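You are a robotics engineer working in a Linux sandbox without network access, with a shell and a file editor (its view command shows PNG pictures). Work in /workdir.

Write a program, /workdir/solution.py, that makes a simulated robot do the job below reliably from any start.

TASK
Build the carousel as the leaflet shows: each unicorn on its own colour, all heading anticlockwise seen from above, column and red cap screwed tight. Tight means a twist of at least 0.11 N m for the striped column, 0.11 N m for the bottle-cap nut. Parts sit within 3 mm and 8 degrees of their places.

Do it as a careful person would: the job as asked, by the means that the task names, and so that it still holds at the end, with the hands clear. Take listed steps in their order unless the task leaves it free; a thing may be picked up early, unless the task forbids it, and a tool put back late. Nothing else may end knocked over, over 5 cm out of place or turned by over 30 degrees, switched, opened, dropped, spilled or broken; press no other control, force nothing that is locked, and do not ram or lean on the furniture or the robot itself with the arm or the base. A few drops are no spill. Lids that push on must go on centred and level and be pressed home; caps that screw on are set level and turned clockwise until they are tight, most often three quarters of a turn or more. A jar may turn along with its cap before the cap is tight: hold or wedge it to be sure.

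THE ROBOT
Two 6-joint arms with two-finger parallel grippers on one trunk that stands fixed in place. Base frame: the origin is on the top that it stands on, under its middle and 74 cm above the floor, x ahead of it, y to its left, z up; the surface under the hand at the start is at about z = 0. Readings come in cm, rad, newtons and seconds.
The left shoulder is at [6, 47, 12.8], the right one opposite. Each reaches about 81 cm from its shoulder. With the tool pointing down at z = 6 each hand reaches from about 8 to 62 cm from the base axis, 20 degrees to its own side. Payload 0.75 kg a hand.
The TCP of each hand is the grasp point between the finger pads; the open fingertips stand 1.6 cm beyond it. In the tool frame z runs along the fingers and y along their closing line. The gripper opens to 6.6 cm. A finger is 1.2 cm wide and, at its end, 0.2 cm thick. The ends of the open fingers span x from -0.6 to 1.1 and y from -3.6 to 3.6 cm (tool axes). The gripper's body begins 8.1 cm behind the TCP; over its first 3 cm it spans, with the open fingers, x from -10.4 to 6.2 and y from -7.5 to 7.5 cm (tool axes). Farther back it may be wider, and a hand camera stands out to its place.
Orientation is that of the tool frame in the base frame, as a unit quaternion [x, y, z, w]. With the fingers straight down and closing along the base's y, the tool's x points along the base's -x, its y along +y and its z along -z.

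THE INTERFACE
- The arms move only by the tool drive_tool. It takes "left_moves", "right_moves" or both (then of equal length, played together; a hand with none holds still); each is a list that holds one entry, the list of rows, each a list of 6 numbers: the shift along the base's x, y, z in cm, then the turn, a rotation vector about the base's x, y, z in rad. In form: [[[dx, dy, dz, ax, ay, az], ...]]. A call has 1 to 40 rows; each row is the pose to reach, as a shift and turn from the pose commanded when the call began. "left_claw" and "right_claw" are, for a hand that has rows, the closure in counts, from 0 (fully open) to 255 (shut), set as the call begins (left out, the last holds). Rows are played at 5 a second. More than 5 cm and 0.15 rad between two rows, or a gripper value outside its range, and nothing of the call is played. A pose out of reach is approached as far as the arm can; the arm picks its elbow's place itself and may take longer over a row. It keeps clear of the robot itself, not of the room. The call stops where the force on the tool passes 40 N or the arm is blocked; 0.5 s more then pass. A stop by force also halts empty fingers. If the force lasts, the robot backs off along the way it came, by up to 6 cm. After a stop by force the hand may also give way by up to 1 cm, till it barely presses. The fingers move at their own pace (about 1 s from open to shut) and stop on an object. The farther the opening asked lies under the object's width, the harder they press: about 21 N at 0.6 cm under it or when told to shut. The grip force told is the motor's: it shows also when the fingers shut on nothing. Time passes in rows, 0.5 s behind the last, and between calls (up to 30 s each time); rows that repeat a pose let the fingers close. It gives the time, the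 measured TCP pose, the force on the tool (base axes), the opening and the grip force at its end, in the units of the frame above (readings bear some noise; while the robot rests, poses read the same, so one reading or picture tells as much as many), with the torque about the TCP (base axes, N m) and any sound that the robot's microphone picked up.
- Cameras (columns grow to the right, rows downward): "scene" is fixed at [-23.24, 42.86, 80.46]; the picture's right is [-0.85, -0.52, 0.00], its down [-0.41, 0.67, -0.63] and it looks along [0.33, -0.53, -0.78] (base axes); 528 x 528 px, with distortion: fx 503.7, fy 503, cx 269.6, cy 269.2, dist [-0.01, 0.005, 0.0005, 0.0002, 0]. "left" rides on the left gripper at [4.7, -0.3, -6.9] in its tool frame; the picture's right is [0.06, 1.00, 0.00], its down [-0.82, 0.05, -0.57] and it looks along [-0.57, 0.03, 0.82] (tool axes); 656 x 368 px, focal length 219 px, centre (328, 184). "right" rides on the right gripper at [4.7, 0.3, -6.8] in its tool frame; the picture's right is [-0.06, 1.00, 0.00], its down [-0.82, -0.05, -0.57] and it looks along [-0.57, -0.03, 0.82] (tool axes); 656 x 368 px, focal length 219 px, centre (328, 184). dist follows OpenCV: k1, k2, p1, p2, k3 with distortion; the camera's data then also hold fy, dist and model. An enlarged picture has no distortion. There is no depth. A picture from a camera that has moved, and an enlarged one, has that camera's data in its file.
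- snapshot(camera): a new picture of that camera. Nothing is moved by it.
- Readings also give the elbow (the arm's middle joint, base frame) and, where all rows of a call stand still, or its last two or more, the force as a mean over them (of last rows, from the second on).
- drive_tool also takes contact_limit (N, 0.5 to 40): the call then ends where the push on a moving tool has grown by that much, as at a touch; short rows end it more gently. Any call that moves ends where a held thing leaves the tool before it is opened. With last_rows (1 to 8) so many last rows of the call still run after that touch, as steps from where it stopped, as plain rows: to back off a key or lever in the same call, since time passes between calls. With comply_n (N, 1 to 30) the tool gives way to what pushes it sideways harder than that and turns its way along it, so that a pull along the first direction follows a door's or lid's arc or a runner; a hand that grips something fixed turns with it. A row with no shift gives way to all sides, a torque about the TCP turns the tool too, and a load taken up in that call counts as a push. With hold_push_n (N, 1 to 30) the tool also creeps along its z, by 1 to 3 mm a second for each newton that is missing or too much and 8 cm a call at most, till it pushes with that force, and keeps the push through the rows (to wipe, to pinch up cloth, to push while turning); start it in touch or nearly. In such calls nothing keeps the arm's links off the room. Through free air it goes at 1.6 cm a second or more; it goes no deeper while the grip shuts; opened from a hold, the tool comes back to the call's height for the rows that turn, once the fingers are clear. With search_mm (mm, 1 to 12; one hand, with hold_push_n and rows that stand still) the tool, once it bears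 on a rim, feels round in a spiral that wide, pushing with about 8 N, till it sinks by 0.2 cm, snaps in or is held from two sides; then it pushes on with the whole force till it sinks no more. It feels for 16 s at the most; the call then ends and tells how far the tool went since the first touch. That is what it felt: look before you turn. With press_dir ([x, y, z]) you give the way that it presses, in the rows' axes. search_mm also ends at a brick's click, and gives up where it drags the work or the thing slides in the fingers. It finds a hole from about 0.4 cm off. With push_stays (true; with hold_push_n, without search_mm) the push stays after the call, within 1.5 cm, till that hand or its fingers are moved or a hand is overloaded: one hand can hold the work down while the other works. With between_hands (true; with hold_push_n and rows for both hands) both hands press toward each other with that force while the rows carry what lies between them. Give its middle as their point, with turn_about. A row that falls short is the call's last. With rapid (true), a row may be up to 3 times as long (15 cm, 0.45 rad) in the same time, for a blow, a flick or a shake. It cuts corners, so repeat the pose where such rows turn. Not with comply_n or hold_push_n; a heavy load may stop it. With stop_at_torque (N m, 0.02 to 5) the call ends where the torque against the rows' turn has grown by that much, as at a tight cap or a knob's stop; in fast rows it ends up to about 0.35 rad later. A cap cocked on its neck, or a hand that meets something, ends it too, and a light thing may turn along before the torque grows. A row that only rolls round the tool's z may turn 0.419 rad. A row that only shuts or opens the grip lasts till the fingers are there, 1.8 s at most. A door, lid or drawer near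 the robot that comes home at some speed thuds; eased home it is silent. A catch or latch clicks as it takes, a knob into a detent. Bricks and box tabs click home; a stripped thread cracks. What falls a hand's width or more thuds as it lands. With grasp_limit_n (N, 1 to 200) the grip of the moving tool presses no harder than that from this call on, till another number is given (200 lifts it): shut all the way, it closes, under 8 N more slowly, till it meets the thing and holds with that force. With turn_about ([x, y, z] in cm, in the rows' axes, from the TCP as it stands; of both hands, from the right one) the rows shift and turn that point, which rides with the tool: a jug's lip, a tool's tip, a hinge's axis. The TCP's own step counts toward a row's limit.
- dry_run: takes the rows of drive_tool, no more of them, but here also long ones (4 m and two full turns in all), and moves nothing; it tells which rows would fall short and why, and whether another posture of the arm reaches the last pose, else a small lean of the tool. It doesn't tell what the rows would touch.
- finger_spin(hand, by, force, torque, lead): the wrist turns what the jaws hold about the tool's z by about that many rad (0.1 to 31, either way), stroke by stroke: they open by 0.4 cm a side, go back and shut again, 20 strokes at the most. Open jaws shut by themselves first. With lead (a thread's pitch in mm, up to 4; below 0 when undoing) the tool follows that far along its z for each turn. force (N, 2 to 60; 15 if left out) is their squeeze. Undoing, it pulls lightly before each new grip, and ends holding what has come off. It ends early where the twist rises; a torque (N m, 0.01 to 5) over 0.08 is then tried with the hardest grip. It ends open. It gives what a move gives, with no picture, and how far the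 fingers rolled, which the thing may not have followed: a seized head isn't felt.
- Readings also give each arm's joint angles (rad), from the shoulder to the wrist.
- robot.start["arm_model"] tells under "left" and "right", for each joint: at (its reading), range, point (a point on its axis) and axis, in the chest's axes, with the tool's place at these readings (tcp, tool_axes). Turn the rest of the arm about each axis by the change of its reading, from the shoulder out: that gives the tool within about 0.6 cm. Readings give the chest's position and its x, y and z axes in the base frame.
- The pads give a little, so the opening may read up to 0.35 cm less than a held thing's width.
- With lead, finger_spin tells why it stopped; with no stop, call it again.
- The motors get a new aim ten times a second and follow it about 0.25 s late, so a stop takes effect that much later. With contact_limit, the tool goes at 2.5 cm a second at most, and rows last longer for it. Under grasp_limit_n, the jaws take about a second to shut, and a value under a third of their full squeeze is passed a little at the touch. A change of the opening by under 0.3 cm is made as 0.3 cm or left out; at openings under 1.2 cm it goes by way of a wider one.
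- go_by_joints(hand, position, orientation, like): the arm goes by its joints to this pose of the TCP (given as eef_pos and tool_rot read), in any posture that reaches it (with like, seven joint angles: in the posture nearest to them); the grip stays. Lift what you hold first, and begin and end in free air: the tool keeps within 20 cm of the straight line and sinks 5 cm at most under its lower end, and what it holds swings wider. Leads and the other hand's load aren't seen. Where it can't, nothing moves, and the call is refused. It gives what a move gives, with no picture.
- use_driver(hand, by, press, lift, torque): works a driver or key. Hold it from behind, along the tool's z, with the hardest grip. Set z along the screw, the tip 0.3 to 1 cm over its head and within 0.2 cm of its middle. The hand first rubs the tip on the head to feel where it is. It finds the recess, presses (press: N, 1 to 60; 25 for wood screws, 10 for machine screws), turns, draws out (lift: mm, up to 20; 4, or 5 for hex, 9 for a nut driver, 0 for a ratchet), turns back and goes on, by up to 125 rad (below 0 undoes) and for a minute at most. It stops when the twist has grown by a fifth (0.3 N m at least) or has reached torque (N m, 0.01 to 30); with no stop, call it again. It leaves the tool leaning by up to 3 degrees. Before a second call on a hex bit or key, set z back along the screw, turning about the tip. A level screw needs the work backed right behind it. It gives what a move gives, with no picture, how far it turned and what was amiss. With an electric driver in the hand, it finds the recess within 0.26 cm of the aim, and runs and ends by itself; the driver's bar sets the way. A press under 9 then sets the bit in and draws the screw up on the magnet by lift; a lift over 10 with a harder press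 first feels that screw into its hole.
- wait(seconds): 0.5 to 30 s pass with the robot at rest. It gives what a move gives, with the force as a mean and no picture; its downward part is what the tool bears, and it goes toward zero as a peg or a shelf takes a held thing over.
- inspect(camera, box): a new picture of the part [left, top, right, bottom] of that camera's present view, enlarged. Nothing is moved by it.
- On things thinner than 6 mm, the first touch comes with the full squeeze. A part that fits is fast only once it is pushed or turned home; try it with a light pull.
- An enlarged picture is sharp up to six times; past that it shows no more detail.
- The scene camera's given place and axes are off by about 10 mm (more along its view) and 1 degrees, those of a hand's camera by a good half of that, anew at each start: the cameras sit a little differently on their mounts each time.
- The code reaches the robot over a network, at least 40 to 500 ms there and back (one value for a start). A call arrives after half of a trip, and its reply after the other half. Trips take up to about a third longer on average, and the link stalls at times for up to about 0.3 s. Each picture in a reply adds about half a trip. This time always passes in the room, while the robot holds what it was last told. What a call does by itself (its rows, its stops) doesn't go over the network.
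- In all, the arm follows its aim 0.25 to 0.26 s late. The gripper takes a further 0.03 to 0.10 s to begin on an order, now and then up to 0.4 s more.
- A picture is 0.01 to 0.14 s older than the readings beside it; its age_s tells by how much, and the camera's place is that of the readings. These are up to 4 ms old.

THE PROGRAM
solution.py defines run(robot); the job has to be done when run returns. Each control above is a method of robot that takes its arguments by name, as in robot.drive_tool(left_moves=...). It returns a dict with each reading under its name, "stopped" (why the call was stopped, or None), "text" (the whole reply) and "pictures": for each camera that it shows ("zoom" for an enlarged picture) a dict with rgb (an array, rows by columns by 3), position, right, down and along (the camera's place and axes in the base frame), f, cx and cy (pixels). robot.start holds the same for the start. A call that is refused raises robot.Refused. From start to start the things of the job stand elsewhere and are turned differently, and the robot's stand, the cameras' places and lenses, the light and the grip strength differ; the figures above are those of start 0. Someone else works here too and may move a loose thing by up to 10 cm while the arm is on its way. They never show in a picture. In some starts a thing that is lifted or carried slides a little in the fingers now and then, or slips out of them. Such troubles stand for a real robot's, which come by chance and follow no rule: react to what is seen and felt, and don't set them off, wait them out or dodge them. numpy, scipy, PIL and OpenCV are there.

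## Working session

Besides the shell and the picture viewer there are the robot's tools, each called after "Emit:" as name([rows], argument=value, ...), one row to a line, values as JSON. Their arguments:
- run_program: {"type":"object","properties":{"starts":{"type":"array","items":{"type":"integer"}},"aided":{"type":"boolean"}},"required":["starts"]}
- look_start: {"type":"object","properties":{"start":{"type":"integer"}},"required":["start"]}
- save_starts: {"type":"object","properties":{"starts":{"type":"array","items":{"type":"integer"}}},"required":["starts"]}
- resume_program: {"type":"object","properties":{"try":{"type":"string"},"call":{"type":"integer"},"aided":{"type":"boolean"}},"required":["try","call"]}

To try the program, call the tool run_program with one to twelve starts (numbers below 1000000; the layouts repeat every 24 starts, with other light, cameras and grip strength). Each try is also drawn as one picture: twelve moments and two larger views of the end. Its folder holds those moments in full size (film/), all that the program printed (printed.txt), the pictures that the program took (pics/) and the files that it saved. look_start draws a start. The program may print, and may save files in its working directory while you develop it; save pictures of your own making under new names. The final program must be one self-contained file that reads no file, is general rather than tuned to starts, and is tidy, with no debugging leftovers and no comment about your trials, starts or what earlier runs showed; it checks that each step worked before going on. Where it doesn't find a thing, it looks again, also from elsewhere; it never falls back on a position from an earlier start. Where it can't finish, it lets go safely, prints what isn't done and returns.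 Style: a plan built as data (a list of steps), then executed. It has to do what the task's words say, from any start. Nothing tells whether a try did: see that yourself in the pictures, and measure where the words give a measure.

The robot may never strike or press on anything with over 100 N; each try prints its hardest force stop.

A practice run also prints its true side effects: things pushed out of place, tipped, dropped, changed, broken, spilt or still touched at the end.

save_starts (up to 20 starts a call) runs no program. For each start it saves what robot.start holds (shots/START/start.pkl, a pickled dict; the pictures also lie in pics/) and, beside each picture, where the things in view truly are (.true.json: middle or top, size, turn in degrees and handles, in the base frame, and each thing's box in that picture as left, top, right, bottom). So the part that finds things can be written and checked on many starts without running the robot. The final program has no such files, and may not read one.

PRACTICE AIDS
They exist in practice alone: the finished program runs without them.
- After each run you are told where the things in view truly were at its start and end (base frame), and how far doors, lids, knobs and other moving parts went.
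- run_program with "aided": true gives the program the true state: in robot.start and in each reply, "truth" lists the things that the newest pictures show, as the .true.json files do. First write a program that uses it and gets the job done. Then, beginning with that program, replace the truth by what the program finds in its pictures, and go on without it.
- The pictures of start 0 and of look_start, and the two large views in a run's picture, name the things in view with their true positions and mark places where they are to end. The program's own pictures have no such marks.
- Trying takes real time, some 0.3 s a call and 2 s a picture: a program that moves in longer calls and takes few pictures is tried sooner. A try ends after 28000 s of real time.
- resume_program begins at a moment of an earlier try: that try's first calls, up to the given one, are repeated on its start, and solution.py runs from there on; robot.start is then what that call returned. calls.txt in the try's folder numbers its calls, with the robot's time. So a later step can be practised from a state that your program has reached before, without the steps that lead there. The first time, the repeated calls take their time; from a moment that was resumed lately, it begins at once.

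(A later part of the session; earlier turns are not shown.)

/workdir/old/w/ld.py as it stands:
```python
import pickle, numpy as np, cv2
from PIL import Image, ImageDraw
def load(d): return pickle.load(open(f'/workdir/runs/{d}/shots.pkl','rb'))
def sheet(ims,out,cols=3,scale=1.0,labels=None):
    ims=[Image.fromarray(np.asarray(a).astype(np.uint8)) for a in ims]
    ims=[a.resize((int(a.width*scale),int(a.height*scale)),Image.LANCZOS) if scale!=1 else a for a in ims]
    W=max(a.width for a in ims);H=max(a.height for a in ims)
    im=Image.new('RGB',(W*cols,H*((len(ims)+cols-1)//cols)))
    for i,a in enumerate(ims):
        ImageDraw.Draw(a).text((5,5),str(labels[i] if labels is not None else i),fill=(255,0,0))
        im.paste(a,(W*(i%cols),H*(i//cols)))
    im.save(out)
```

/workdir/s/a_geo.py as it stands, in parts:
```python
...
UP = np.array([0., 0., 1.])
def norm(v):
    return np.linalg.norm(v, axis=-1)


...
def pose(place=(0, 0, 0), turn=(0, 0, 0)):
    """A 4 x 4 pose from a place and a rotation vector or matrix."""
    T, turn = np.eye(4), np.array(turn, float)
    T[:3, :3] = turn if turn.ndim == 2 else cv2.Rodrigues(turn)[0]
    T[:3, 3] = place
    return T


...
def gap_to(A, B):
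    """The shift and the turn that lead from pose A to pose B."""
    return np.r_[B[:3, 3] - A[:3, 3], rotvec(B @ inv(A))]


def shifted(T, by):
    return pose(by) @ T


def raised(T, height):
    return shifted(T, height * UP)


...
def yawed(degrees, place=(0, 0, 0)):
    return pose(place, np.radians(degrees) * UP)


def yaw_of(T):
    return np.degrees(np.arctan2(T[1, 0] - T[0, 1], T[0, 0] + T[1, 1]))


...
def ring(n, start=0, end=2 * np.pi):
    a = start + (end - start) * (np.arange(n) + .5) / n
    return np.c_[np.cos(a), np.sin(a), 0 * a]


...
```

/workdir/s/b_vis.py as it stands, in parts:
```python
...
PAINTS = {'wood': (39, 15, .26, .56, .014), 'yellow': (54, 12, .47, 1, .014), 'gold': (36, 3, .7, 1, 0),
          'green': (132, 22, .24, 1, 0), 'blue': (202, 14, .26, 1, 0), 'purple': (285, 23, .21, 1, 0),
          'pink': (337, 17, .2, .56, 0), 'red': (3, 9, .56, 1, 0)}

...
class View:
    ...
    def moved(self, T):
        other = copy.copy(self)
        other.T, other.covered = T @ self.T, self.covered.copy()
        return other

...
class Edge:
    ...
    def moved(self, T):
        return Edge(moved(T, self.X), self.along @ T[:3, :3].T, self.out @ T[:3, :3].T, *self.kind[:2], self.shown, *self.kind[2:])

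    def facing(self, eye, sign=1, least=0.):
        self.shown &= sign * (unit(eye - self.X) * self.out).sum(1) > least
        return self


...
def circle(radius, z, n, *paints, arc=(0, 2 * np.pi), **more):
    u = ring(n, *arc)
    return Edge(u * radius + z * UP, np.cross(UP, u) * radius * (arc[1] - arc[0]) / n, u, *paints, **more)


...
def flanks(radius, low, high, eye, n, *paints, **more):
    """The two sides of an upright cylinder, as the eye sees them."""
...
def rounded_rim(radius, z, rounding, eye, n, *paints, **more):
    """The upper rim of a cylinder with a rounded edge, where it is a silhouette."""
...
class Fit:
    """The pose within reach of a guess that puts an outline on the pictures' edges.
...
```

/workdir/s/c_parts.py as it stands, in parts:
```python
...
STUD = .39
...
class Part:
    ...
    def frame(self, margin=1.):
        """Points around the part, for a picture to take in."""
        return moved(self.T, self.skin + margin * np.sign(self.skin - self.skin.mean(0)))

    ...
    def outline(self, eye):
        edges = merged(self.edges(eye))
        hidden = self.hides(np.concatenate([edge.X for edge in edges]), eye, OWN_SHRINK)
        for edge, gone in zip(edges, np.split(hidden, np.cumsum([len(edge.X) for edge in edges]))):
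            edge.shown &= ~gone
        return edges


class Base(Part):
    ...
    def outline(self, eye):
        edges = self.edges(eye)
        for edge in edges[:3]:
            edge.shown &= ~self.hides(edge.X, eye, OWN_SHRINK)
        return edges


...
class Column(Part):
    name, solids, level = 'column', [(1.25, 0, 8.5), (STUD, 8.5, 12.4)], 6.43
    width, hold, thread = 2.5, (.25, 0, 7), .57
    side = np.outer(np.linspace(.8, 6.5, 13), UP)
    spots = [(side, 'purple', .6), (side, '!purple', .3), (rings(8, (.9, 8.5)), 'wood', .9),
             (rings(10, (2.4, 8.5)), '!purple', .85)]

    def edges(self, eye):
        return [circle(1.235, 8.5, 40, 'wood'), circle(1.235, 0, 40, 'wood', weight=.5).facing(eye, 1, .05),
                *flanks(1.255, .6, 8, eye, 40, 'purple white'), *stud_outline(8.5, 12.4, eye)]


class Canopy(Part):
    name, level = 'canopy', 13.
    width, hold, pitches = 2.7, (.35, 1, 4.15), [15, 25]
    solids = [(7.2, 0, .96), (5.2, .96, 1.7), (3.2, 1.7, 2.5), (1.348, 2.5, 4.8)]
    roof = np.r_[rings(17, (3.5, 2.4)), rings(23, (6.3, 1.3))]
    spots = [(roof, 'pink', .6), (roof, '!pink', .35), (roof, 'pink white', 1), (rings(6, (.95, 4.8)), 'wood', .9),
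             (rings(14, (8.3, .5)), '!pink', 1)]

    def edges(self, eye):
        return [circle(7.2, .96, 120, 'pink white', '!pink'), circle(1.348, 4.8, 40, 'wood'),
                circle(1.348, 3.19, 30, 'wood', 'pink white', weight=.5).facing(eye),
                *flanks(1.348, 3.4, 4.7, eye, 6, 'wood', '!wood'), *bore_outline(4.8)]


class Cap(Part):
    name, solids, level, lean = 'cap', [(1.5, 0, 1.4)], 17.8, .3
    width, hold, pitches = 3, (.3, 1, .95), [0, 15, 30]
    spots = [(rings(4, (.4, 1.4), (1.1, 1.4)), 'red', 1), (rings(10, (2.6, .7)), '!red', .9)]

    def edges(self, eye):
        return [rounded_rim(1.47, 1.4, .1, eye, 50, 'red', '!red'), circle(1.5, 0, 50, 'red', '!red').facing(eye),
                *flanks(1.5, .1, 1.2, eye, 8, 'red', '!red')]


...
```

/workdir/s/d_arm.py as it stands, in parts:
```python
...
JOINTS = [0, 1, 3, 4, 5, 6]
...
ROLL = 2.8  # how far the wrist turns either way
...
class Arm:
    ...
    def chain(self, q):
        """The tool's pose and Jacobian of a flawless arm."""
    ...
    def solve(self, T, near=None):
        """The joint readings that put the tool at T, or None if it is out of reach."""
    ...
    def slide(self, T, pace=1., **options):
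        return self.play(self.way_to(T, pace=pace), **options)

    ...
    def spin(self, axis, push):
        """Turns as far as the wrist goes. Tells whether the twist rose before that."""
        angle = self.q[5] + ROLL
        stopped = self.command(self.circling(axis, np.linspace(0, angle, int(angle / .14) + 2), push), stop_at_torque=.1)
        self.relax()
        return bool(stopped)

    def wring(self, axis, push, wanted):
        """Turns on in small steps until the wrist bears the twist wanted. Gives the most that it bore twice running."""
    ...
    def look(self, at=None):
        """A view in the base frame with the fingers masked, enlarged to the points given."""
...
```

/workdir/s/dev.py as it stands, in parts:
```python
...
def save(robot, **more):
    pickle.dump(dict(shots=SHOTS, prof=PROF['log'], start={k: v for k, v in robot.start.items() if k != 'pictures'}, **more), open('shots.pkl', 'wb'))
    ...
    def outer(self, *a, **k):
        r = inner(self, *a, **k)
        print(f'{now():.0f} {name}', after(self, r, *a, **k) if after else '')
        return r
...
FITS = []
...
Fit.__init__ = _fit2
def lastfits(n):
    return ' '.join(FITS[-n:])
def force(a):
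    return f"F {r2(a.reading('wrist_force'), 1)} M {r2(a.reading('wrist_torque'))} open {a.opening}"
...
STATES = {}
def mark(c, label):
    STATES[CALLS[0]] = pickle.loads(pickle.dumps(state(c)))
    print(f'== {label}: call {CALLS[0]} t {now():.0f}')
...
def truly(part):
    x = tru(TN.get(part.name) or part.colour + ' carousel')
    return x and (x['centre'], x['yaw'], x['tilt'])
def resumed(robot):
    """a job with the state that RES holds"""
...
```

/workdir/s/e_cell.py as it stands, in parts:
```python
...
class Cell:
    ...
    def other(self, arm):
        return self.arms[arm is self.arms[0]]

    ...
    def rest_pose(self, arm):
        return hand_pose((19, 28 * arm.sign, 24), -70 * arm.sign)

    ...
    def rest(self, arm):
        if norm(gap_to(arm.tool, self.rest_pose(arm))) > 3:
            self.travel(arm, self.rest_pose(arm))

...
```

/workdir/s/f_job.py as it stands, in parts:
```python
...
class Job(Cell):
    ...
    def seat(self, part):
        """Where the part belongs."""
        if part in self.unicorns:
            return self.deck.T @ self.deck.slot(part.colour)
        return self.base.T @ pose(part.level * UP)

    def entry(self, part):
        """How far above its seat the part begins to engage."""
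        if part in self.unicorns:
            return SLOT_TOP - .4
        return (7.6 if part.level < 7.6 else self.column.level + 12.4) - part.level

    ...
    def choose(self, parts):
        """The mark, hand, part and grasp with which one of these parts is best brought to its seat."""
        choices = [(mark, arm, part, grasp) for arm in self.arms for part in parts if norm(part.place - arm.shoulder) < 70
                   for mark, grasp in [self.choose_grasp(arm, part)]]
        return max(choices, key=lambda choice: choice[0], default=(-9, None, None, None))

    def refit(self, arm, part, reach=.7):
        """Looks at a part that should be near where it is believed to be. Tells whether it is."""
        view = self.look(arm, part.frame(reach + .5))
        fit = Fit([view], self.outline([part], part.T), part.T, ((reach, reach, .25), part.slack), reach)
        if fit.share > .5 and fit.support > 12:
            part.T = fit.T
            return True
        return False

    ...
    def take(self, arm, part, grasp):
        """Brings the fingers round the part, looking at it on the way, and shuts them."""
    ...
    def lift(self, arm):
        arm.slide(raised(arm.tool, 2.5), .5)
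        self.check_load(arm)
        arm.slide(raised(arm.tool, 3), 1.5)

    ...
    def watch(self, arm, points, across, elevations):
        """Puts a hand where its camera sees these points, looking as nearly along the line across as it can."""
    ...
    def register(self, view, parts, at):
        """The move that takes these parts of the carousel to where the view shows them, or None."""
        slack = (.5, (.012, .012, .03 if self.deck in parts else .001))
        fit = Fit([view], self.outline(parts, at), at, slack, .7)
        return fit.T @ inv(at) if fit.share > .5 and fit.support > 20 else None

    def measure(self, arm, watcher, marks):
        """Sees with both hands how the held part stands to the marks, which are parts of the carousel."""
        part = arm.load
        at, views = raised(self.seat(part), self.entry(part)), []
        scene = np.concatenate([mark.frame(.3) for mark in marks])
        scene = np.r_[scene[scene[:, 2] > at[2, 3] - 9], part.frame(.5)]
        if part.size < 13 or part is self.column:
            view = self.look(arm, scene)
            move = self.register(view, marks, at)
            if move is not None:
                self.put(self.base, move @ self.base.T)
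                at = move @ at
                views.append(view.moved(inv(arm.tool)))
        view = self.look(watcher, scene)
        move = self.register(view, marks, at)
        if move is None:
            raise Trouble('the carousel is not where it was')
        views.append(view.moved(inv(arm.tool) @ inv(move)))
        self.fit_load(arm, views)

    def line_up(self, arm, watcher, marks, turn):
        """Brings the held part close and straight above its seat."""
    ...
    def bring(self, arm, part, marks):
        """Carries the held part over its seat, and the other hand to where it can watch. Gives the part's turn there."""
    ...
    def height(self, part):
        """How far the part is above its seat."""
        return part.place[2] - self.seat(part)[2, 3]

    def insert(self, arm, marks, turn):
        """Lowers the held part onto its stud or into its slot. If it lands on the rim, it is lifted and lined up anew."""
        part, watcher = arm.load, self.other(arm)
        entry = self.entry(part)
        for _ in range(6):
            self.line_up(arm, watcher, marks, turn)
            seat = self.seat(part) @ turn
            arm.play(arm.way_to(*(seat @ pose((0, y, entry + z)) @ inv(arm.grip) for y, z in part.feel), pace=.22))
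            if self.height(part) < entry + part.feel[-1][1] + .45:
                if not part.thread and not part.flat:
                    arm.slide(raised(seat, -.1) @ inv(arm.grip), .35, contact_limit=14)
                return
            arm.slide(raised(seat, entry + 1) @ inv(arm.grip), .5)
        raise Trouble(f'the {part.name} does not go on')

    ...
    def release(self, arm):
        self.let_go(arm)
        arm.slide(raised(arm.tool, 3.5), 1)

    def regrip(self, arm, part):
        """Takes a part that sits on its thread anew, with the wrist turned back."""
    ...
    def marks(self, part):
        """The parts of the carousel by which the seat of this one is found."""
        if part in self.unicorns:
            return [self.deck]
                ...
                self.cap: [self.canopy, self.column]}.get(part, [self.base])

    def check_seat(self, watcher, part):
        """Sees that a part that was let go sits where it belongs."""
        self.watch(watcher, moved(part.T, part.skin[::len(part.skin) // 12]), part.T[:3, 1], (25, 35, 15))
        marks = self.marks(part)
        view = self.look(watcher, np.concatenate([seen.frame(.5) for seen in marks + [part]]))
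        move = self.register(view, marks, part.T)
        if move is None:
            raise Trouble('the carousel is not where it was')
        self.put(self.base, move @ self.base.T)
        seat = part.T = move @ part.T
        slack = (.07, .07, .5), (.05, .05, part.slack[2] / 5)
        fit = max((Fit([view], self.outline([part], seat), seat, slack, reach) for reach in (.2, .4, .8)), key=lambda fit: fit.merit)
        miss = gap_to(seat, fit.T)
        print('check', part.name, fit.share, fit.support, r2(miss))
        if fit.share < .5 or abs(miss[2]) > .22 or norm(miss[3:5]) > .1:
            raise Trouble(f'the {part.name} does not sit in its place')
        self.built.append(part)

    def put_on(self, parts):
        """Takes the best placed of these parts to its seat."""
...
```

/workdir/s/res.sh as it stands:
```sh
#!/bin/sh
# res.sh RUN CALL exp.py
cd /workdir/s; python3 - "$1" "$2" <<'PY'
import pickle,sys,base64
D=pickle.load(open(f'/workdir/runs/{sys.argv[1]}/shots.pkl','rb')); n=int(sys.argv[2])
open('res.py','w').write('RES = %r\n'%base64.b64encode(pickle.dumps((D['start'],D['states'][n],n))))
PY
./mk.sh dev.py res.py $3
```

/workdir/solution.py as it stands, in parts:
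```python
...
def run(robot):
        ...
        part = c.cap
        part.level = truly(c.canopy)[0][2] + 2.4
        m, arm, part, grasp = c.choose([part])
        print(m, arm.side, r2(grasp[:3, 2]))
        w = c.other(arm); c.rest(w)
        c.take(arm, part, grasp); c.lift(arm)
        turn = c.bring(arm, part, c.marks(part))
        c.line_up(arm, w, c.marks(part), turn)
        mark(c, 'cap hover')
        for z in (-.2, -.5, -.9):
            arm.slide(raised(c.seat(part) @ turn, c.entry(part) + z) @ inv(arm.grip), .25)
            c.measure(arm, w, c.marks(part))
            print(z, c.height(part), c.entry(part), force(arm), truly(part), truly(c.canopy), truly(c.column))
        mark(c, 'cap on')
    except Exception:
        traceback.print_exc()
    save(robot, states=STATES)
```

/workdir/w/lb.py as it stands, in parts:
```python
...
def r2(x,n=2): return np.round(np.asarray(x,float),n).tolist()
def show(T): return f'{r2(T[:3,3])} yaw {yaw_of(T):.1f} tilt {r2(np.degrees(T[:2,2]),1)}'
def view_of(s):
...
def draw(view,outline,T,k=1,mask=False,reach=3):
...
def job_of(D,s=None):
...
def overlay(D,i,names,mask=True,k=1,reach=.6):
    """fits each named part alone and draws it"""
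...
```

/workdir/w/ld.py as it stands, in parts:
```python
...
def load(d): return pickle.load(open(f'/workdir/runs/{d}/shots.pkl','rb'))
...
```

View /workdir/w/a.png

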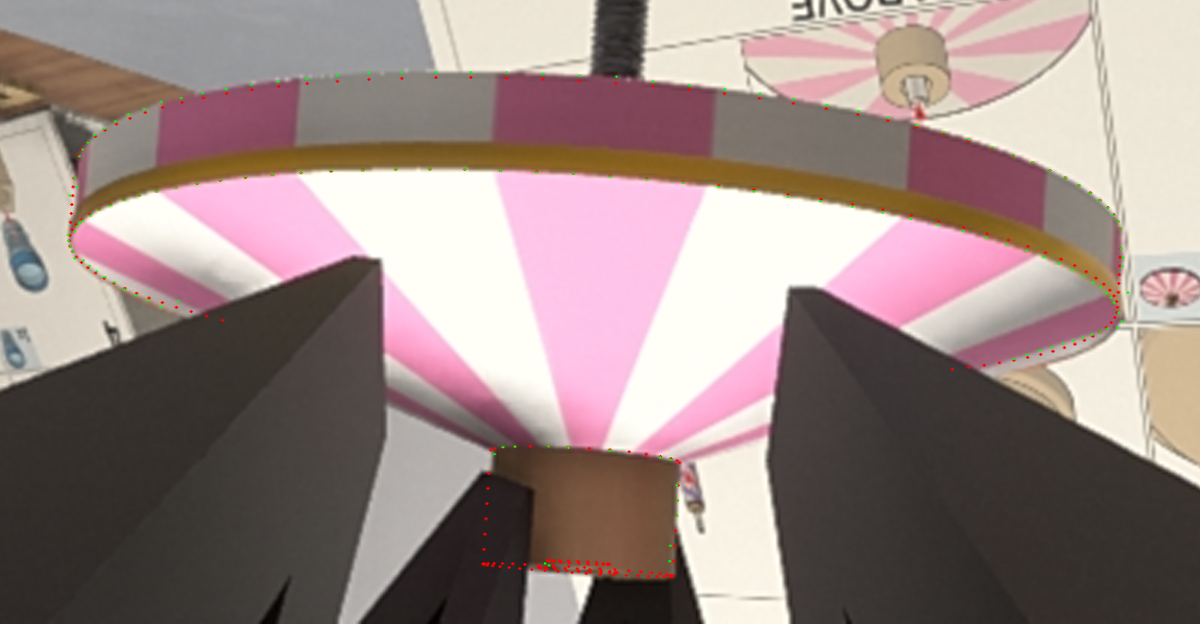

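```bash
cd /workdir/s; python3 - <<'E'
s=open('c_parts.py').read()
s=s.replace("""        return [circle(7.2, .96, 120, 'pink white', '!pink'), circle(1.348, 4.8, 40, 'wood'),
""","""        return [circle(7.2, .96, 120, 'pink white', '!pink'), circle(1.348, 4.8, 40, 'wood').facing(eye + 0, 1, -9),
                circle(7.2, 0, 90, 'pink white', '!pink').facing(eye, 1, .3),
""").replace(".facing(eye + 0, 1, -9)","")
s=s.replace("""    width, hold, pitches = 2.7, (.35, 1, 4.15), [15, 25]
""","""    width, hold, pitches, feel = 2.7, (.35, 1, 4.15), [15, 25], [(0, -2.7)]
""")
open('c_parts.py','w').write(s)
s=open('f_job.py').read()
s=s.replace("""        slack = (.5, (.012, .012, .03 if self.deck in parts else .001))
        fit = Fit([view], self.outline(parts, at), at, slack, .7)
        return fit.T @ inv(at) if fit.share > .5 and fit.support > 20 else None
""","""        slack, outline, fits = (.5, (.012, .012, .03 if self.deck in parts else .001)), self.outline(parts, at), []
        for way in [(0, 0, 0), *ring(4) * .7]:
            fits.append(Fit([view], outline, shifted(at, view.T[:3, :3] @ way), slack, .7))
            if fits[-1].share > .72:
                break
        fit = max(fits, key=lambda fit: fit.merit)
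        return fit.T @ inv(at) if fit.share > .5 and fit.support > 20 else None
""")
s=s.replace("""        scene = np.concatenate([mark.frame(.3) for mark in marks])
        scene = np.r_[scene[scene[:, 2] > at[2, 3] - 9], part.frame(.5)]
""","""        scene = np.r_[marks[0].frame(.3), part.frame(.5)]
""")
s=s.replace("np.concatenate([seen.frame(.5) for seen in marks + [part]])","np.r_[marks[0].frame(.5), part.frame(.5)]")
open('f_job.py','w').write(s)
E
cat > exp12.py <<'E'
def run(robot):
    c, robot = resumed(robot)
    try:
        try:
            c.put_on([c.canopy])
        except Trouble:
            traceback.print_exc()
            if c.arms[0].load or c.arms[1].load: raise
            c.canopy.level = truly(c.canopy)[0][2] - 2.4
            c.canopy.T = c.seat(c.canopy) @ yawed(yaw_of(c.canopy.T) - yaw_of(c.base.T))
            c.built.append(c.canopy)
        print('canopy', truly(c.canopy))
        mark(c, 'canopy')
        part = c.cap
        part.level = truly(c.canopy)[0][2] + 2.4
        m, arm, part, grasp = c.choose([part])
        print(m, arm.side, r2(grasp[:3, 2]))
        w = c.other(arm); c.rest(w)
        c.take(arm, part, grasp); c.lift(arm)
        mark(c, 'cap lifted')
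        turn = c.bring(arm, part, c.marks(part))
        mark(c, 'cap brought')
        c.line_up(arm, w, c.marks(part), turn)
        mark(c, 'cap hover')
        for z in (-.2, -.5, -.9):
            arm.slide(raised(c.seat(part) @ turn, c.entry(part) + z) @ inv(arm.grip), .25)
            print('read', c.height(part))
            c.measure(arm, w, c.marks(part))
            print(z, c.height(part), c.entry(part), force(arm), truly(part), truly(c.canopy), truly(c.column))
        mark(c, 'cap on')
        c.release(arm)
        c.look(w, c.canopy.frame())
        print('released', truly(part))
        part.T = raised(c.seat(part), truly(part)[0][2] - .7 - part.level)
        mark(c, 'cap released')
        c.rest(arm)
        arm = min(c.arms, key=lambda a: norm(a.shoulder - part.place))
        c.rest(c.other(arm))
        yaws = [(abs(q[5] - ROLL), yaw) for yaw in range(0, 360, 10) for q in [arm.solve(raised(part.T @ part.grasp(yaw), 4))] if q is not None]
        c.take(arm, part, part.grasp(min(yaws)[1]))
        mark(c, 'cap taken')
        for k in range(5):
            seated = arm.spin(part.place * [1, 1, 0], .2)
            c.regrip(arm, part)
            print(seated, show(part.T), truly(part), truly(c.canopy), truly(c.column), truly(c.base))
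            if seated:
                arm.wring(part.place * [1, 1, 0], .35, .2)
                c.look(arm, part.frame())
                print(show(part.T), truly(part), truly(c.canopy), truly(c.column), truly(c.base))
                break
    except Exception:
        traceback.print_exc()
    save(robot, states=STATES)
E
./res.sh 040_start5 409 exp12.py; cd ../w; cat > g4.py <<'E'
exec(open('/workdir/w/lb.py').read())
D=load('040_start5'); s=D['shots'][26]; c=job_of(D,s); v=view_of(s); p=c.canopy
print(c.register(v,[c.deck,c.column],p.T))
c=job_of(D,s); c.built=[c.base,c.spacer,c.deck,c.column,*c.unicorns,c.canopy]; c.canopy.T=c.seat(c.canopy)
for a in c.arms:
    q=a.solve(c.rest_pose(a)); j=np.zeros(7); j[JOINTS]=q
    a.readings[a.side+'_joint angles']=j; a.readings[a.side+'_eef_pos']=a.chain(q)[0][:3,3]; a.readings[a.side+'_elbow']=a.shoulder+[0,0,30]
m,arm,part,g=c.choose([c.cap]); print(m,arm.side,g[:3,2])
part.T=raised(c.seat(part),.6)
for arm in c.arms:
    print([[ (None if q is None else round(q[2],2)) for q in [arm.solve(raised(part.T @ part.grasp(90), h))]] for h in (0,2,4,6,8)])
E
python3 g4.py
```

```text
[[ 9.99993365e-01 -4.65449904e-06 -3.64288716e-03  1.90021062e-01]
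 [-2.17909385e-05  9.99973650e-01 -7.25939871e-03  6.15831747e-01]
 [ 3.64282496e-03  7.25942992e-03  9.99967015e-01  1.19016286e-01]
 [ 0.00000000e+00  0.00000000e+00  0.00000000e+00  1.00000000e+00]]
3.527317582843225 left [ 0.0669873  -0.25       -0.96592583]
[[np.float64(0.79)], [np.float64(0.67)], [np.float64(0.49)], [None], [None]]
[[np.float64(1.12)], [np.float64(1.04)], [np.float64(0.95)], [np.float64(0.84)], [np.float64(0.7)]]
```

Emit:
resume_program(try="040_start5", call=409, aided=true)

```text
start 5: the program ran to its end; ended at 1085 s after 29 calls; force stops 0; side effects: none; picture: runs/041_start5/film.png
truly, at the start (base frame, cm): carousel base middle [20.3, -2.3, 3.8], turned -42.0 degrees; wooden spacer middle [17.1, 22.8, 1.3], turned -81.0 degrees; carousel deck middle [4.9, -23.8, 1.6], turned 95.0 degrees; pink carousel unicorn middle [7.9, 24.0, 4.2], turned -90.0 degrees; yellow carousel unicorn middle [1.9, 24.0, 4.2], turned -90.0 degrees; green carousel unicorn middle [13.9, 24.0, 4.2], turned -90.0 degrees; blue carousel unicorn middle [7.9, 15.0, 4.2], turned -90.0 degrees; purple carousel unicorn middle [13.9, 15.0, 4.2], turned -90.0 degrees; striped canopy middle [22.2, -27.0, 3.0], turned 89.0 degrees; striped column middle [22.0, 15.0, 6.8], turned 90.0 degrees; bottle-cap nut middle [19.3, 27.7, 1.3], turned 121.0 degrees; carousel leaflet middle [45.5, -6.5, 13.3], turned -96.0 degrees; rider board middle [12.5, 19.5, 1.1], turned -90.0 degrees; canopy board middle [13.4, -26.9, 0.3], turned -91.0 degrees
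truly, at the end (base frame, cm): carousel base middle [20.4, -2.5, 3.8], turned -43.0 degrees; carousel deck middle [20.4, -2.6, 5.4], turned -63.0 degrees; pink carousel unicorn middle [15.3, -5.0, 8.3], turned -63.0 degrees; yellow carousel unicorn middle [21.3, -8.3, 8.3], turned 9.0 degrees; green carousel unicorn middle [25.8, -3.4, 8.3], turned 81.0 degrees; blue carousel unicorn middle [22.9, 2.4, 8.3], turned 152.0 degrees; purple carousel unicorn middle [16.4, 1.4, 8.3], turned -132.0 degrees; striped canopy middle [20.4, -2.5, 15.6], turned -178.0 degrees; striped column middle [20.4, -2.5, 12.7], turned -6.0 degrees; bottle-cap nut middle [19.2, 27.7, 1.3], turned 121.0 degrees; rider board middle [12.3, 19.5, 1.1], turned -90.0 degrees; canopy board middle [13.4, -26.9, 0.3], turned -91.0 degrees; carousel leaflet middle [45.5, -6.5, 13.3], turned -96.0 degrees
chose canopy right 4.004913356926623 [0.26, 0.0, -0.97]
1027 refit canopy True [#0 sh 0.81 sup 132 d [-0.05, -0.06, 0.21] [-0.3, -0.2, -0.0]]
1034 settle n1 [-0.01, 0.08, 0.19] [0.0, -0.0, 0.0]
1034 refit canopy True [#1 sh 0.79 sup 117 d [0.02, 0.01, -0.01] [0.0, -0.1, 0.0]]
1036 settle n1 [-0.07, 0.01, 0.08] [0.2, 0.0, 0.2]
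1039 take canopy grip [1.42, -0.0, 5.11] [-0.26, 0.0, -0.97] F [-0.7, -1.4, 0.7] M [-0.01, 0.08, -0.07] open 2.59
1041 check_load [#2 sh 0.76 sup 86 d [-0.04, -0.02, 0.01] [0.1, -0.1, -0.0]] part [21.81, -26.9, 2.93] yaw -0.1 tilt [-0.2, 0.5] true ([22.2, -27.2, 5.2], 89.0, 1)
1050 check_load [#3 sh 0.80 sup 92 d [-0.0, 0.0, 0.0] [0.0, -0.0, -0.0]] part [20.04, -2.53, 20.22] yaw 93.3 tilt [-0.3, 0.5] true ([20.4, -2.7, 22.6], -178.0, 1)
1052 settle n1 [0.02, -0.04, 0.11] [0.0, -0.2, -0.1]
1056 watch [7.8, 9.6, 25.2] [0.57, -0.55, -0.6]
1056 register [#4 sh 0.75 sup 204 d [0.24, 0.36, -0.02] [0.4, -0.1, 0.7]]
1056 measure [#4 sh 0.84 sup 91 d [0.0, 0.04, 0.04] [-0.0, 0.1, 0.0]] off [-0.01, -0.05, 6.8] [-0.1, -0.3, -0.1]
1059 settle n1 [0.09, -0.03, -0.02] [0.1, -0.1, 0.3]
1067 insert [-0.2, 0.01, 1.28] [-0.2, 0.3, -0.3] F [-0.1, 0.4, -1.1] M [0.03, -0.16, -0.02] open 2.59
1076 watch [8.0, 9.8, 25.1] [0.55, -0.53, -0.65]
1076 register [#5 sh 0.78 sup 129 d [0.17, 0.4, -0.03] [0.5, 0.1, 1.0]]
check canopy 0.8197953473613177 165.35390349881828 [-0.04, -0.03, 0.35, 0.0, 0.0, 0.0]
Traceback (most recent call last):
  File "solution.py", line 1637, in run
    c.put_on([c.canopy])
    ~~~~~~~~^^^^^^^^^^^^
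  File "solution.py", line 1516, in put_on
    self.check_seat(self.other(arm), part)
    ~~~~~~~~~~~~~~~^^^^^^^^^^^^^^^^^^^^^^^
  File "solution.py", line 1556, in outer
    r = inner(self, *a, **k)
  File "solution.py", line 1494, in check_seat
    raise Trouble(f'the {part.name} does not sit in its place')
<run_path>.Trouble: the canopy does not sit in its place
canopy ([20.4, -2.5, 15.6], -178.0, 0)
== canopy: call 435 t 1076
3.5298663207732814 left [0.22, -0.13, -0.97]
1084 refit cap False [#6 sh 0.46 sup 31 d [0.27, 0.03, 0.09] [-6.4, -0.4, 1.0]]
Traceback (most recent call last):
  File "solution.py", line 1651, in run
    c.take(arm, part, grasp); c.lift(arm)
    ~~~~~~^^^^^^^^^^^^^^^^^^
  File "solution.py", line 1556, in outer
    r = inner(self, *a, **k)
  File "solution.py", line 1286, in take
    raise Trouble(f'the {part.name} is not where it was')
<run_path>.Trouble: the cap is not where it was
```

```bash
cut -c1-260 /workdir/runs/041_start5/printed.txt | head -48
```

```text
chose canopy right 4.004913356926623 [0.26, 0.0, -0.97]
1027 refit canopy True [#0 sh 0.81 sup 132 d [-0.05, -0.06, 0.21] [-0.3, -0.2, -0.0]]
1034 settle n1 [-0.01, 0.08, 0.19] [0.0, -0.0, 0.0]
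1034 refit canopy True [#1 sh 0.79 sup 117 d [0.02, 0.01, -0.01] [0.0, -0.1, 0.0]]
1036 settle n1 [-0.07, 0.01, 0.08] [0.2, 0.0, 0.2]
1039 take canopy grip [1.42, -0.0, 5.11] [-0.26, 0.0, -0.97] F [-0.7, -1.4, 0.7] M [-0.01, 0.08, -0.07] open 2.59
1041 check_load [#2 sh 0.76 sup 86 d [-0.04, -0.02, 0.01] [0.1, -0.1, -0.0]] part [21.81, -26.9, 2.93] yaw -0.1 tilt [-0.2, 0.5] true ([22.2, -27.2, 5.2], 89.0, 1)
1050 check_load [#3 sh 0.80 sup 92 d [-0.0, 0.0, 0.0] [0.0, -0.0, -0.0]] part [20.04, -2.53, 20.22] yaw 93.3 tilt [-0.3, 0.5] true ([20.4, -2.7, 22.6], -178.0, 1)
1052 settle n1 [0.02, -0.04, 0.11] [0.0, -0.2, -0.1]
1056 watch [7.8, 9.6, 25.2] [0.57, -0.55, -0.6]
1056 register [#4 sh 0.75 sup 204 d [0.24, 0.36, -0.02] [0.4, -0.1, 0.7]]
1056 measure [#4 sh 0.84 sup 91 d [0.0, 0.04, 0.04] [-0.0, 0.1, 0.0]] off [-0.01, -0.05, 6.8] [-0.1, -0.3, -0.1]
1059 settle n1 [0.09, -0.03, -0.02] [0.1, -0.1, 0.3]
1067 insert [-0.2, 0.01, 1.28] [-0.2, 0.3, -0.3] F [-0.1, 0.4, -1.1] M [0.03, -0.16, -0.02] open 2.59
1076 watch [8.0, 9.8, 25.1] [0.55, -0.53, -0.65]
1076 register [#5 sh 0.78 sup 129 d [0.17, 0.4, -0.03] [0.5, 0.1, 1.0]]
check canopy 0.8197953473613177 165.35390349881828 [-0.04, -0.03, 0.35, 0.0, 0.0, 0.0]
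Traceback (most recent call last):
  File "solution.py", line 1637, in run
    c.put_on([c.canopy])
    ~~~~~~~~^^^^^^^^^^^^
  File "solution.py", line 1516, in put_on
    self.check_seat(self.other(arm), part)
    ~~~~~~~~~~~~~~~^^^^^^^^^^^^^^^^^^^^^^^
  File "solution.py", line 1556, in outer
    r = inner(self, *a, **k)
  File "solution.py", line 1494, in check_seat
    raise Trouble(f'the {part.name} does not sit in its place')
<run_path>.Trouble: the canopy does not sit in its place
canopy ([20.4, -2.5, 15.6], -178.0, 0)
== canopy: call 435 t 1076
3.5298663207732814 left [0.22, -0.13, -0.97]
1084 refit cap False [#6 sh 0.46 sup 31 d [0.27, 0.03, 0.09] [-6.4, -0.4, 1.0]]
Traceback (most recent call last):
  File "solution.py", line 1651, in run
    c.take(arm, part, grasp); c.lift(arm)
    ~~~~~~^^^^^^^^^^^^^^^^^^
  File "solution.py", line 1556, in outer
    r = inner(self, *a, **k)
  File "solution.py", line 1286, in take
    raise Trouble(f'the {part.name} is not where it was')
<run_path>.Trouble: the cap is not where it was
```

```bash
cd /workdir/w; cat > g3.py <<'E'
exec(open('/workdir/w/lb.py').read())
D=load('041_start5'); s=D['shots'][6]; c=job_of(D,s); v=view_of(s); p=c.cap
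o=c.outline([p],p.T)
f=Fit([v],o,p.T,((.7,.7,.25),p.slack),.7); print(f.share,f.support,r2(gap_to(p.T,f.T),3),show(p.T))
im=draw(v,o,f.T,2)
im2,t=overlay(D,5,['deck','column','canopy'],mask=False); print(t)
from PIL import Image
Image.fromarray(np.concatenate([im[:, 300:1000], cv2.resize(im2,None,fx=2,fy=2)[:,300:1000]],1)).save('a.png')
E
python3 g3.py && ls -la a.png
```

```text
0.4615412720225074 30.46172395348549 [0.249, 0.042, 0.13, -0.109, -0.008, 0.017] [18.63, 27.76, 0.53] yaw -0.0 tilt [9.0, -2.7]
5 deck 0.80 110 column 0.20 5 canopy 0.84 168
-rw-r--r-- 1 agent agent 778206 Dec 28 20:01 a.png
```

View /workdir/w/a.png

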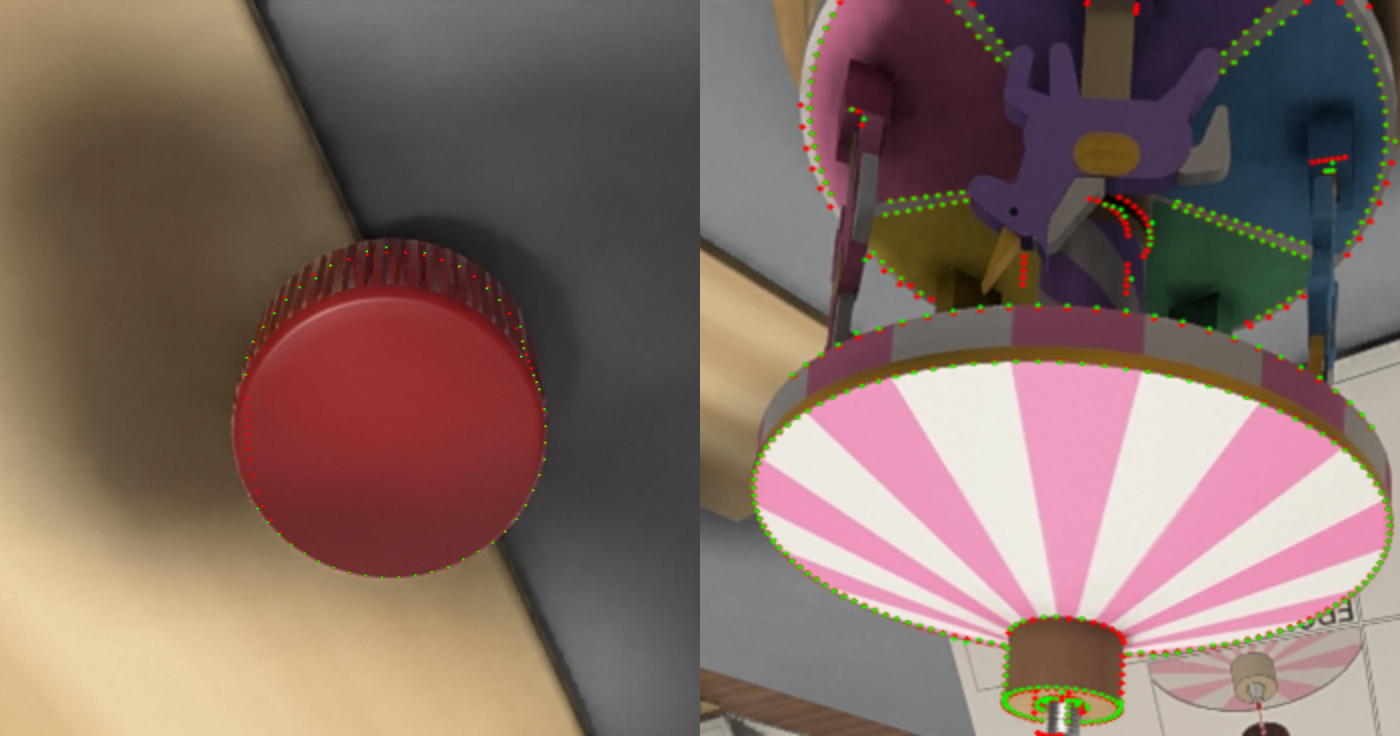

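```bash
cd /workdir/w; cat bundle.py | head -50; python3 - <<'E'
exec(open('/workdir/w/lb.py').read())
import json
for k in range(24):
    L={}
    for f in glob.glob(f'/workdir/shots/{k}/**/*.true.json',recursive=True):
        D=json.load(open(f))
        for x in (D if isinstance(D,list) else D.get('things',D)): L[x['name']]=x
    for n,x in L.items():
        if 'nut' in n: print(k,x['centre'],x['size'],x['tilt'],end=' | ')
E
```

```text
exec(open('/workdir/w/lb.py').read())
CUR=[None]
def bundle(sets, make, p0, sig, slack=(.25,.02), reaches=(8,6,4,3,2.5,2.5), common=(1,.05)):
    """sets: list of (views, T). make(p)(eye)->edges. Optimises p, one pose a set, and a small error a view."""
    p=np.array(p0,float); sig=np.broadcast_to(sig,p.shape).astype(float)
    items=[(k,v) for k,(vs,T) in enumerate(sets) for v in vs]
    xs=np.zeros((len(sets),6)); xv=np.zeros((len(items),6))
    def Tof(xs,xv,i):
        k=items[i][0]; return sets[k][1]@pose(xs[k,:3],xs[k,3:])@pose(xv[i,:3],xv[i,3:])
    for reach in reaches:
        obs=[]
        for i,(k,v) in enumerate(items):
            T=Tof(xs,xv,i); eye=v.eye(T); CUR[0]=v; E=make(p)(eye)
            allX=np.concatenate([e.X for e in E]); shown=np.concatenate([e.shown for e in E])
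            (X,uv,n,w),_=find_edges(v,E,T,reach)
            idx=np.flatnonzero(shown)[cKDTree(allX[shown]).query(X)[1]] if len(X) else np.zeros(0,int)
            D=[]
            for j in range(len(p)):
                q=p.copy(); q[j]+=1e-4; A=np.concatenate([e.X for e in make(q)(eye)])
                D.append((A[idx]-allX[idx])/1e-4 if len(A)==len(allX) else 0*allX[idx])
            obs.append((X,uv,n,w,np.array(D)))
        def res(z):
            dp=z[:len(p)]; a=z[len(p):len(p)+xs.size].reshape(xs.shape); b=z[len(p)+xs.size:].reshape(xv.shape)
            r=[(p+dp-p0)/sig,(a/np.repeat(common,3)).ravel(),(b/np.repeat(slack,3)).ravel()]
            for i,(X,uv,n,w,D) in enumerate(obs):
                r.append(((uv-items[i][1].project(moved(Tof(a,b,i),X+np.tensordot(dp,D,1))))*n).sum(1)*np.sqrt(w)/max(.5,reach/4))
            return np.concatenate(r)
        z=least_squares(res,np.r_[0*p,xs.ravel(),xv.ravel()],loss='cauchy',max_nfev=12).x
        xs=z[len(p):len(p)+xs.size].reshape(xs.shape); xv=z[len(p)+xs.size:].reshape(xv.shape); p=p+z[:len(p)]
    return p,[(v,Tof(xs,xv,i)) for i,(k,v) in enumerate(items)]
0 [21.6, 26.8, 1.3] [3.0, 3.0, 1.4] 0 | 1 [19.6, 38.1, 0.7] [3.0, 3.0, 1.4] 0 | 2 [8.3, 33.7, 0.7] [3.0, 3.0, 1.4] 0 | 3 [23.6, 33.0, 0.7] [3.0, 3.0, 1.4] 0 | 4 [10.6, 32.6, 0.7] [3.0, 3.0, 1.4] 0 | 5 [19.3, 27.7, 1.3] [3.0, 3.0, 1.4] 0 | 6 [16.6, 33.9, 0.7] [3.0, 3.0, 1.4] 0 | 7 [22.1, 38.7, 0.7] [3.0, 3.0, 1.4] 0 | 8 [23.6, 28.2, 1.3] [3.0, 3.0, 1.4] 24 | 9 [16.4, 29.4, 0.7] [3.0, 3.0, 1.4] 0 | 10 [19.6, 37.0, 0.7] [3.0, 3.0, 1.4] 0 | 11 [15.0, 31.8, 0.7] [3.0, 3.0, 1.4] 0 | 12 [19.9, 27.6, 1.3] [3.0, 3.0, 1.4] 0 | 13 [20.8, 26.9, 1.3] [3.0, 3.0, 1.4] 0 | 14 [13.8, 33.3, 0.7] [3.0, 3.0, 1.4] 0 | 15 [21.0, 39.0, 0.7] [3.0, 3.0, 1.4] 0 | 16 [18.5, 26.6, 1.3]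 [3.0, 3.0, 1.4] 0 | 17 [18.2, 31.1, 0.7] [3.0, 3.0, 1.4] 0 | 18 [14.2, 32.5, 0.7] [3.0, 3.0, 1.4] 0 | 19 [14.3, 32.0, 0.7] [3.0, 3.0, 1.4] 0 | 20 [19.0, 27.4, 1.3] [3.0, 3.0, 1.4] 0 | 21 [22.1, 28.0, 1.3] [3.0, 3.0, 1.4] 0 | 22 [19.1, 27.8, 1.3] [3.0, 3.0, 1.4] 0 | 23 [20.0, -33.6, 0.7] [3.0, 3.0, 1.4] 0 | 
```

```bash
cd /workdir/w; cat > g3.py <<'E'
exec(open('/workdir/w/lb.py').read())
D=load('041_start5'); s=D['shots'][6]; c=job_of(D,s); v=view_of(s); p=c.cap
PAINTS['ribs']=(2,12,.25,1,0)
ims=[]
for paint in ('red','ribs'):
  p.edges=lambda eye:[rounded_rim(1.47, 1.4, .1, eye, 50, paint, '!'+paint), circle(1.5, 0, 50, paint, '!'+paint).facing(eye),
                *flanks(1.5, .1, 1.2, eye, 8, paint, '!'+paint)]
  o=c.outline([p],p.T)
  for g in (p.T,pose(p.place+[0,0,.1]),pose(p.place+[0,0,.5])):
    for zs in (.25,.7):
        f=Fit([v],o,g,((.7,.7,zs),p.slack),.7); print(paint,zs,round(f.share,2),round(f.support),show(f.T),r2(f.spread))
  ims.append(draw(v,o,f.T,3)[300:950,730:1330])
from PIL import Image
Image.fromarray(np.concatenate(ims,1)).save('a.png')
print(r2(v.T[:3,3]))
E
python3 g3.py && ls -la a.png
```

```text
red 0.25 0.46 30 [18.88, 27.8, 0.66] yaw 0.5 tilt [8.6, 3.6] [0.05, 0.02, 0.05, 0.02, 0.04, 0.0]
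red 0.7 0.65 43 [18.74, 27.93, 0.99] yaw -0.1 tilt [1.7, -1.0] [0.03, 0.02, 0.03, 0.03, 0.04, 0.0]
red 0.25 0.62 40 [18.76, 27.92, 0.97] yaw -0.0 tilt [0.1, -0.5] [0.03, 0.02, 0.03, 0.04, 0.04, 0.0]
red 0.7 0.66 43 [18.75, 27.93, 0.99] yaw 0.0 tilt [-0.1, -0.8] [0.02, 0.02, 0.03, 0.03, 0.04, 0.0]
red 0.25 0.66 43 [18.75, 27.94, 0.99] yaw 0.0 tilt [-0.4, -1.0] [0.03, 0.02, 0.03, 0.02, 0.04, 0.0]
red 0.7 0.66 43 [18.75, 27.93, 1.0] yaw -0.0 tilt [-0.5, -0.3] [0.02, 0.02, 0.03, 0.02, 0.04, 0.0]
ribs 0.25 0.81 53 [18.75, 27.94, 0.98] yaw -0.1 tilt [0.3, -1.5] [0.02, 0.01, 0.03, 0.03, 0.04, 0.0]
ribs 0.7 0.81 53 [18.73, 27.94, 1.0] yaw -0.1 tilt [2.6, -1.5] [0.02, 0.01, 0.02, 0.02, 0.04, 0.0]
ribs 0.25 0.84 55 [18.76, 27.94, 0.99] yaw -0.0 tilt [-0.7, -1.0] [0.02, 0.01, 0.03, 0.02, 0.04, 0.0]
ribs 0.7 0.89 57 [18.76, 27.93, 1.04] yaw 0.0 tilt [-3.3, 1.1] [0.01, 0.01, 0.03, 0.02, 0.03, 0.0]
ribs 0.25 0.87 55 [18.76, 27.93, 1.05] yaw 0.0 tilt [-3.6, 1.4] [0.01, 0.01, 0.03, 0.02, 0.03, 0.0]
ribs 0.7 0.86 55 [18.76, 27.93, 1.05] yaw 0.0 tilt [-3.5, 1.4] [0.01, 0.01, 0.03, 0.02, 0.03, 0.0]
[14.31, 30.28, 12.64]
-rw-r--r-- 1 agent agent 260650 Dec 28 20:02 a.png
```

```bash
cd /workdir/s; python3 - <<'E'
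s=open('b_vis.py').read()
s=s.replace("'red': (3, 9, .56, 1, 0)}","'red': (3, 9, .56, 1, 0), 'ribs': (2, 12, .25, 1, 0)}")
open('b_vis.py','w').write(s)
s=open('c_parts.py').read()
s=s.replace("""        return [rounded_rim(1.47, 1.4, .1, eye, 50, 'red', '!red'), circle(1.5, 0, 50, 'red', '!red').facing(eye),
                *flanks(1.5, .1, 1.2, eye, 8, 'red', '!red')]""","""        return [rounded_rim(1.47, 1.4, .1, eye, 50, 'ribs', '!red'), circle(1.5, 0, 50, 'ribs', '!red').facing(eye),
                *flanks(1.5, .1, 1.2, eye, 12, 'ribs', '!red')]""")
s=s.replace("name, level = 'canopy', 13.","name, level = 'canopy', 13.27").replace("[(1.5, 0, 1.4)], 17.8, .3","[(1.5, 0, 1.4)], 18.07, .3")
s=s.replace("(STUD, 8.5, 12.4)], 6.43","(STUD, 8.5, 12.4)], 6.5").replace("(.25, 0, 7), .57","(.25, 0, 7), .5")
open('c_parts.py','w').write(s)
s=open('f_job.py').read()
s=s.replace("""        fit = Fit([view], self.outline([part], part.T), part.T, ((reach, reach, .25), part.slack), reach)
""","""        outline, fits = self.outline([part], part.T), []
        for way in (0, 0, 0), (0, 0, .6), (0, 0, -.6), *ring(4) * .8:
            fits.append(Fit([view], outline, shifted(part.T, reach * np.array(way)), (.8 * reach, part.slack), reach))
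            if fits[-1].share > .7:
                break
        fit = max(fits, key=lambda fit: fit.merit)
""")
s=s.replace("arm.slide(raised(seat, -.1) @ inv(arm.grip), .35, contact_limit=14)","arm.slide(raised(seat, -.1) @ inv(arm.grip), .45)")
open('f_job.py','w').write(s)
s=open('dev.py').read()
s=s.replace("def lastfits(n):\n    return ' '.join(FITS[-n:])","def lastfits(n):\n    r = f'{len(FITS)}x' + max(FITS, key=lambda f: float(f.split()[2]) * float(f.split()[4]), default=''); FITS.clear()\n    return r")
open('dev.py','w').write(s)
E
python3 - <<'E'
s=open('/workdir/s/exp12.py').read()
a=s.index("        try:\n            c.put_on([c.canopy])"); b=s.index("        part = c.cap\n")
s=s[:a]+"        c.column.T = c.seat(c.column); c.canopy.T = c.seat(c.canopy)\n"+s[b:]
s=s.replace("        part.level = truly(c.canopy)[0][2] + 2.4\n","")
s=s.replace("        turn = c.bring(arm, part, c.marks(part))\n        mark(c, 'cap brought')\n        c.line_up(arm, w, c.marks(part), turn)\n",
"""        turn = c.bring(arm, part, c.marks(part))
        mark(c, 'cap brought')
        c.line_up(arm, w, c.marks(part), turn)
""")
open('/workdir/s/exp12.py','w').write(s)
E
./res.sh 041_start5 435 exp12.py; cd ../w; cat > g4.py <<'E'
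exec(open('/workdir/w/lb.py').read())
D=load('041_start5'); s=D['shots'][6]; c=job_of(D,s); v=view_of(s); c.look=lambda *a:v
print(c.refit(None,c.cap),show(c.cap.T))
c.built=[c.base,c.spacer,c.deck,c.column,*c.unicorns,c.canopy]; c.canopy.T=c.seat(c.canopy)
for a in c.arms:
    q=a.solve(c.rest_pose(a)); j=np.zeros(7); j[JOINTS]=q
    a.readings[a.side+'_joint angles']=j; a.readings[a.side+'_eef_pos']=a.chain(q)[0][:3,3]; a.readings[a.side+'_elbow']=a.shoulder+[0,0,30]
m,arm,part,g=c.choose([c.cap]); print(m,arm.side,g[:3,2])
hover=raised(c.seat(part),c.entry(part)+1.5)
c.travel=lambda a,T:print('travel',r2(T[:3,3]),r2(T[:3,2]))
c.watch(c.arms[1],moved(hover, np.outer([-1.6, -1, -.5, 0], UP)),np.array([1,0,0]),(22,14,30))
E
python3 g4.py
```

```text
True [18.72, 27.94, 1.0] yaw -0.1 tilt [2.9, -1.5]
3.430299768263088 left [ 3.16961915e-17 -1.18291797e-16 -1.00000000e+00]
travel [-5.27, 7.49, 16.81] [0.78, 0.17, -0.6]
```

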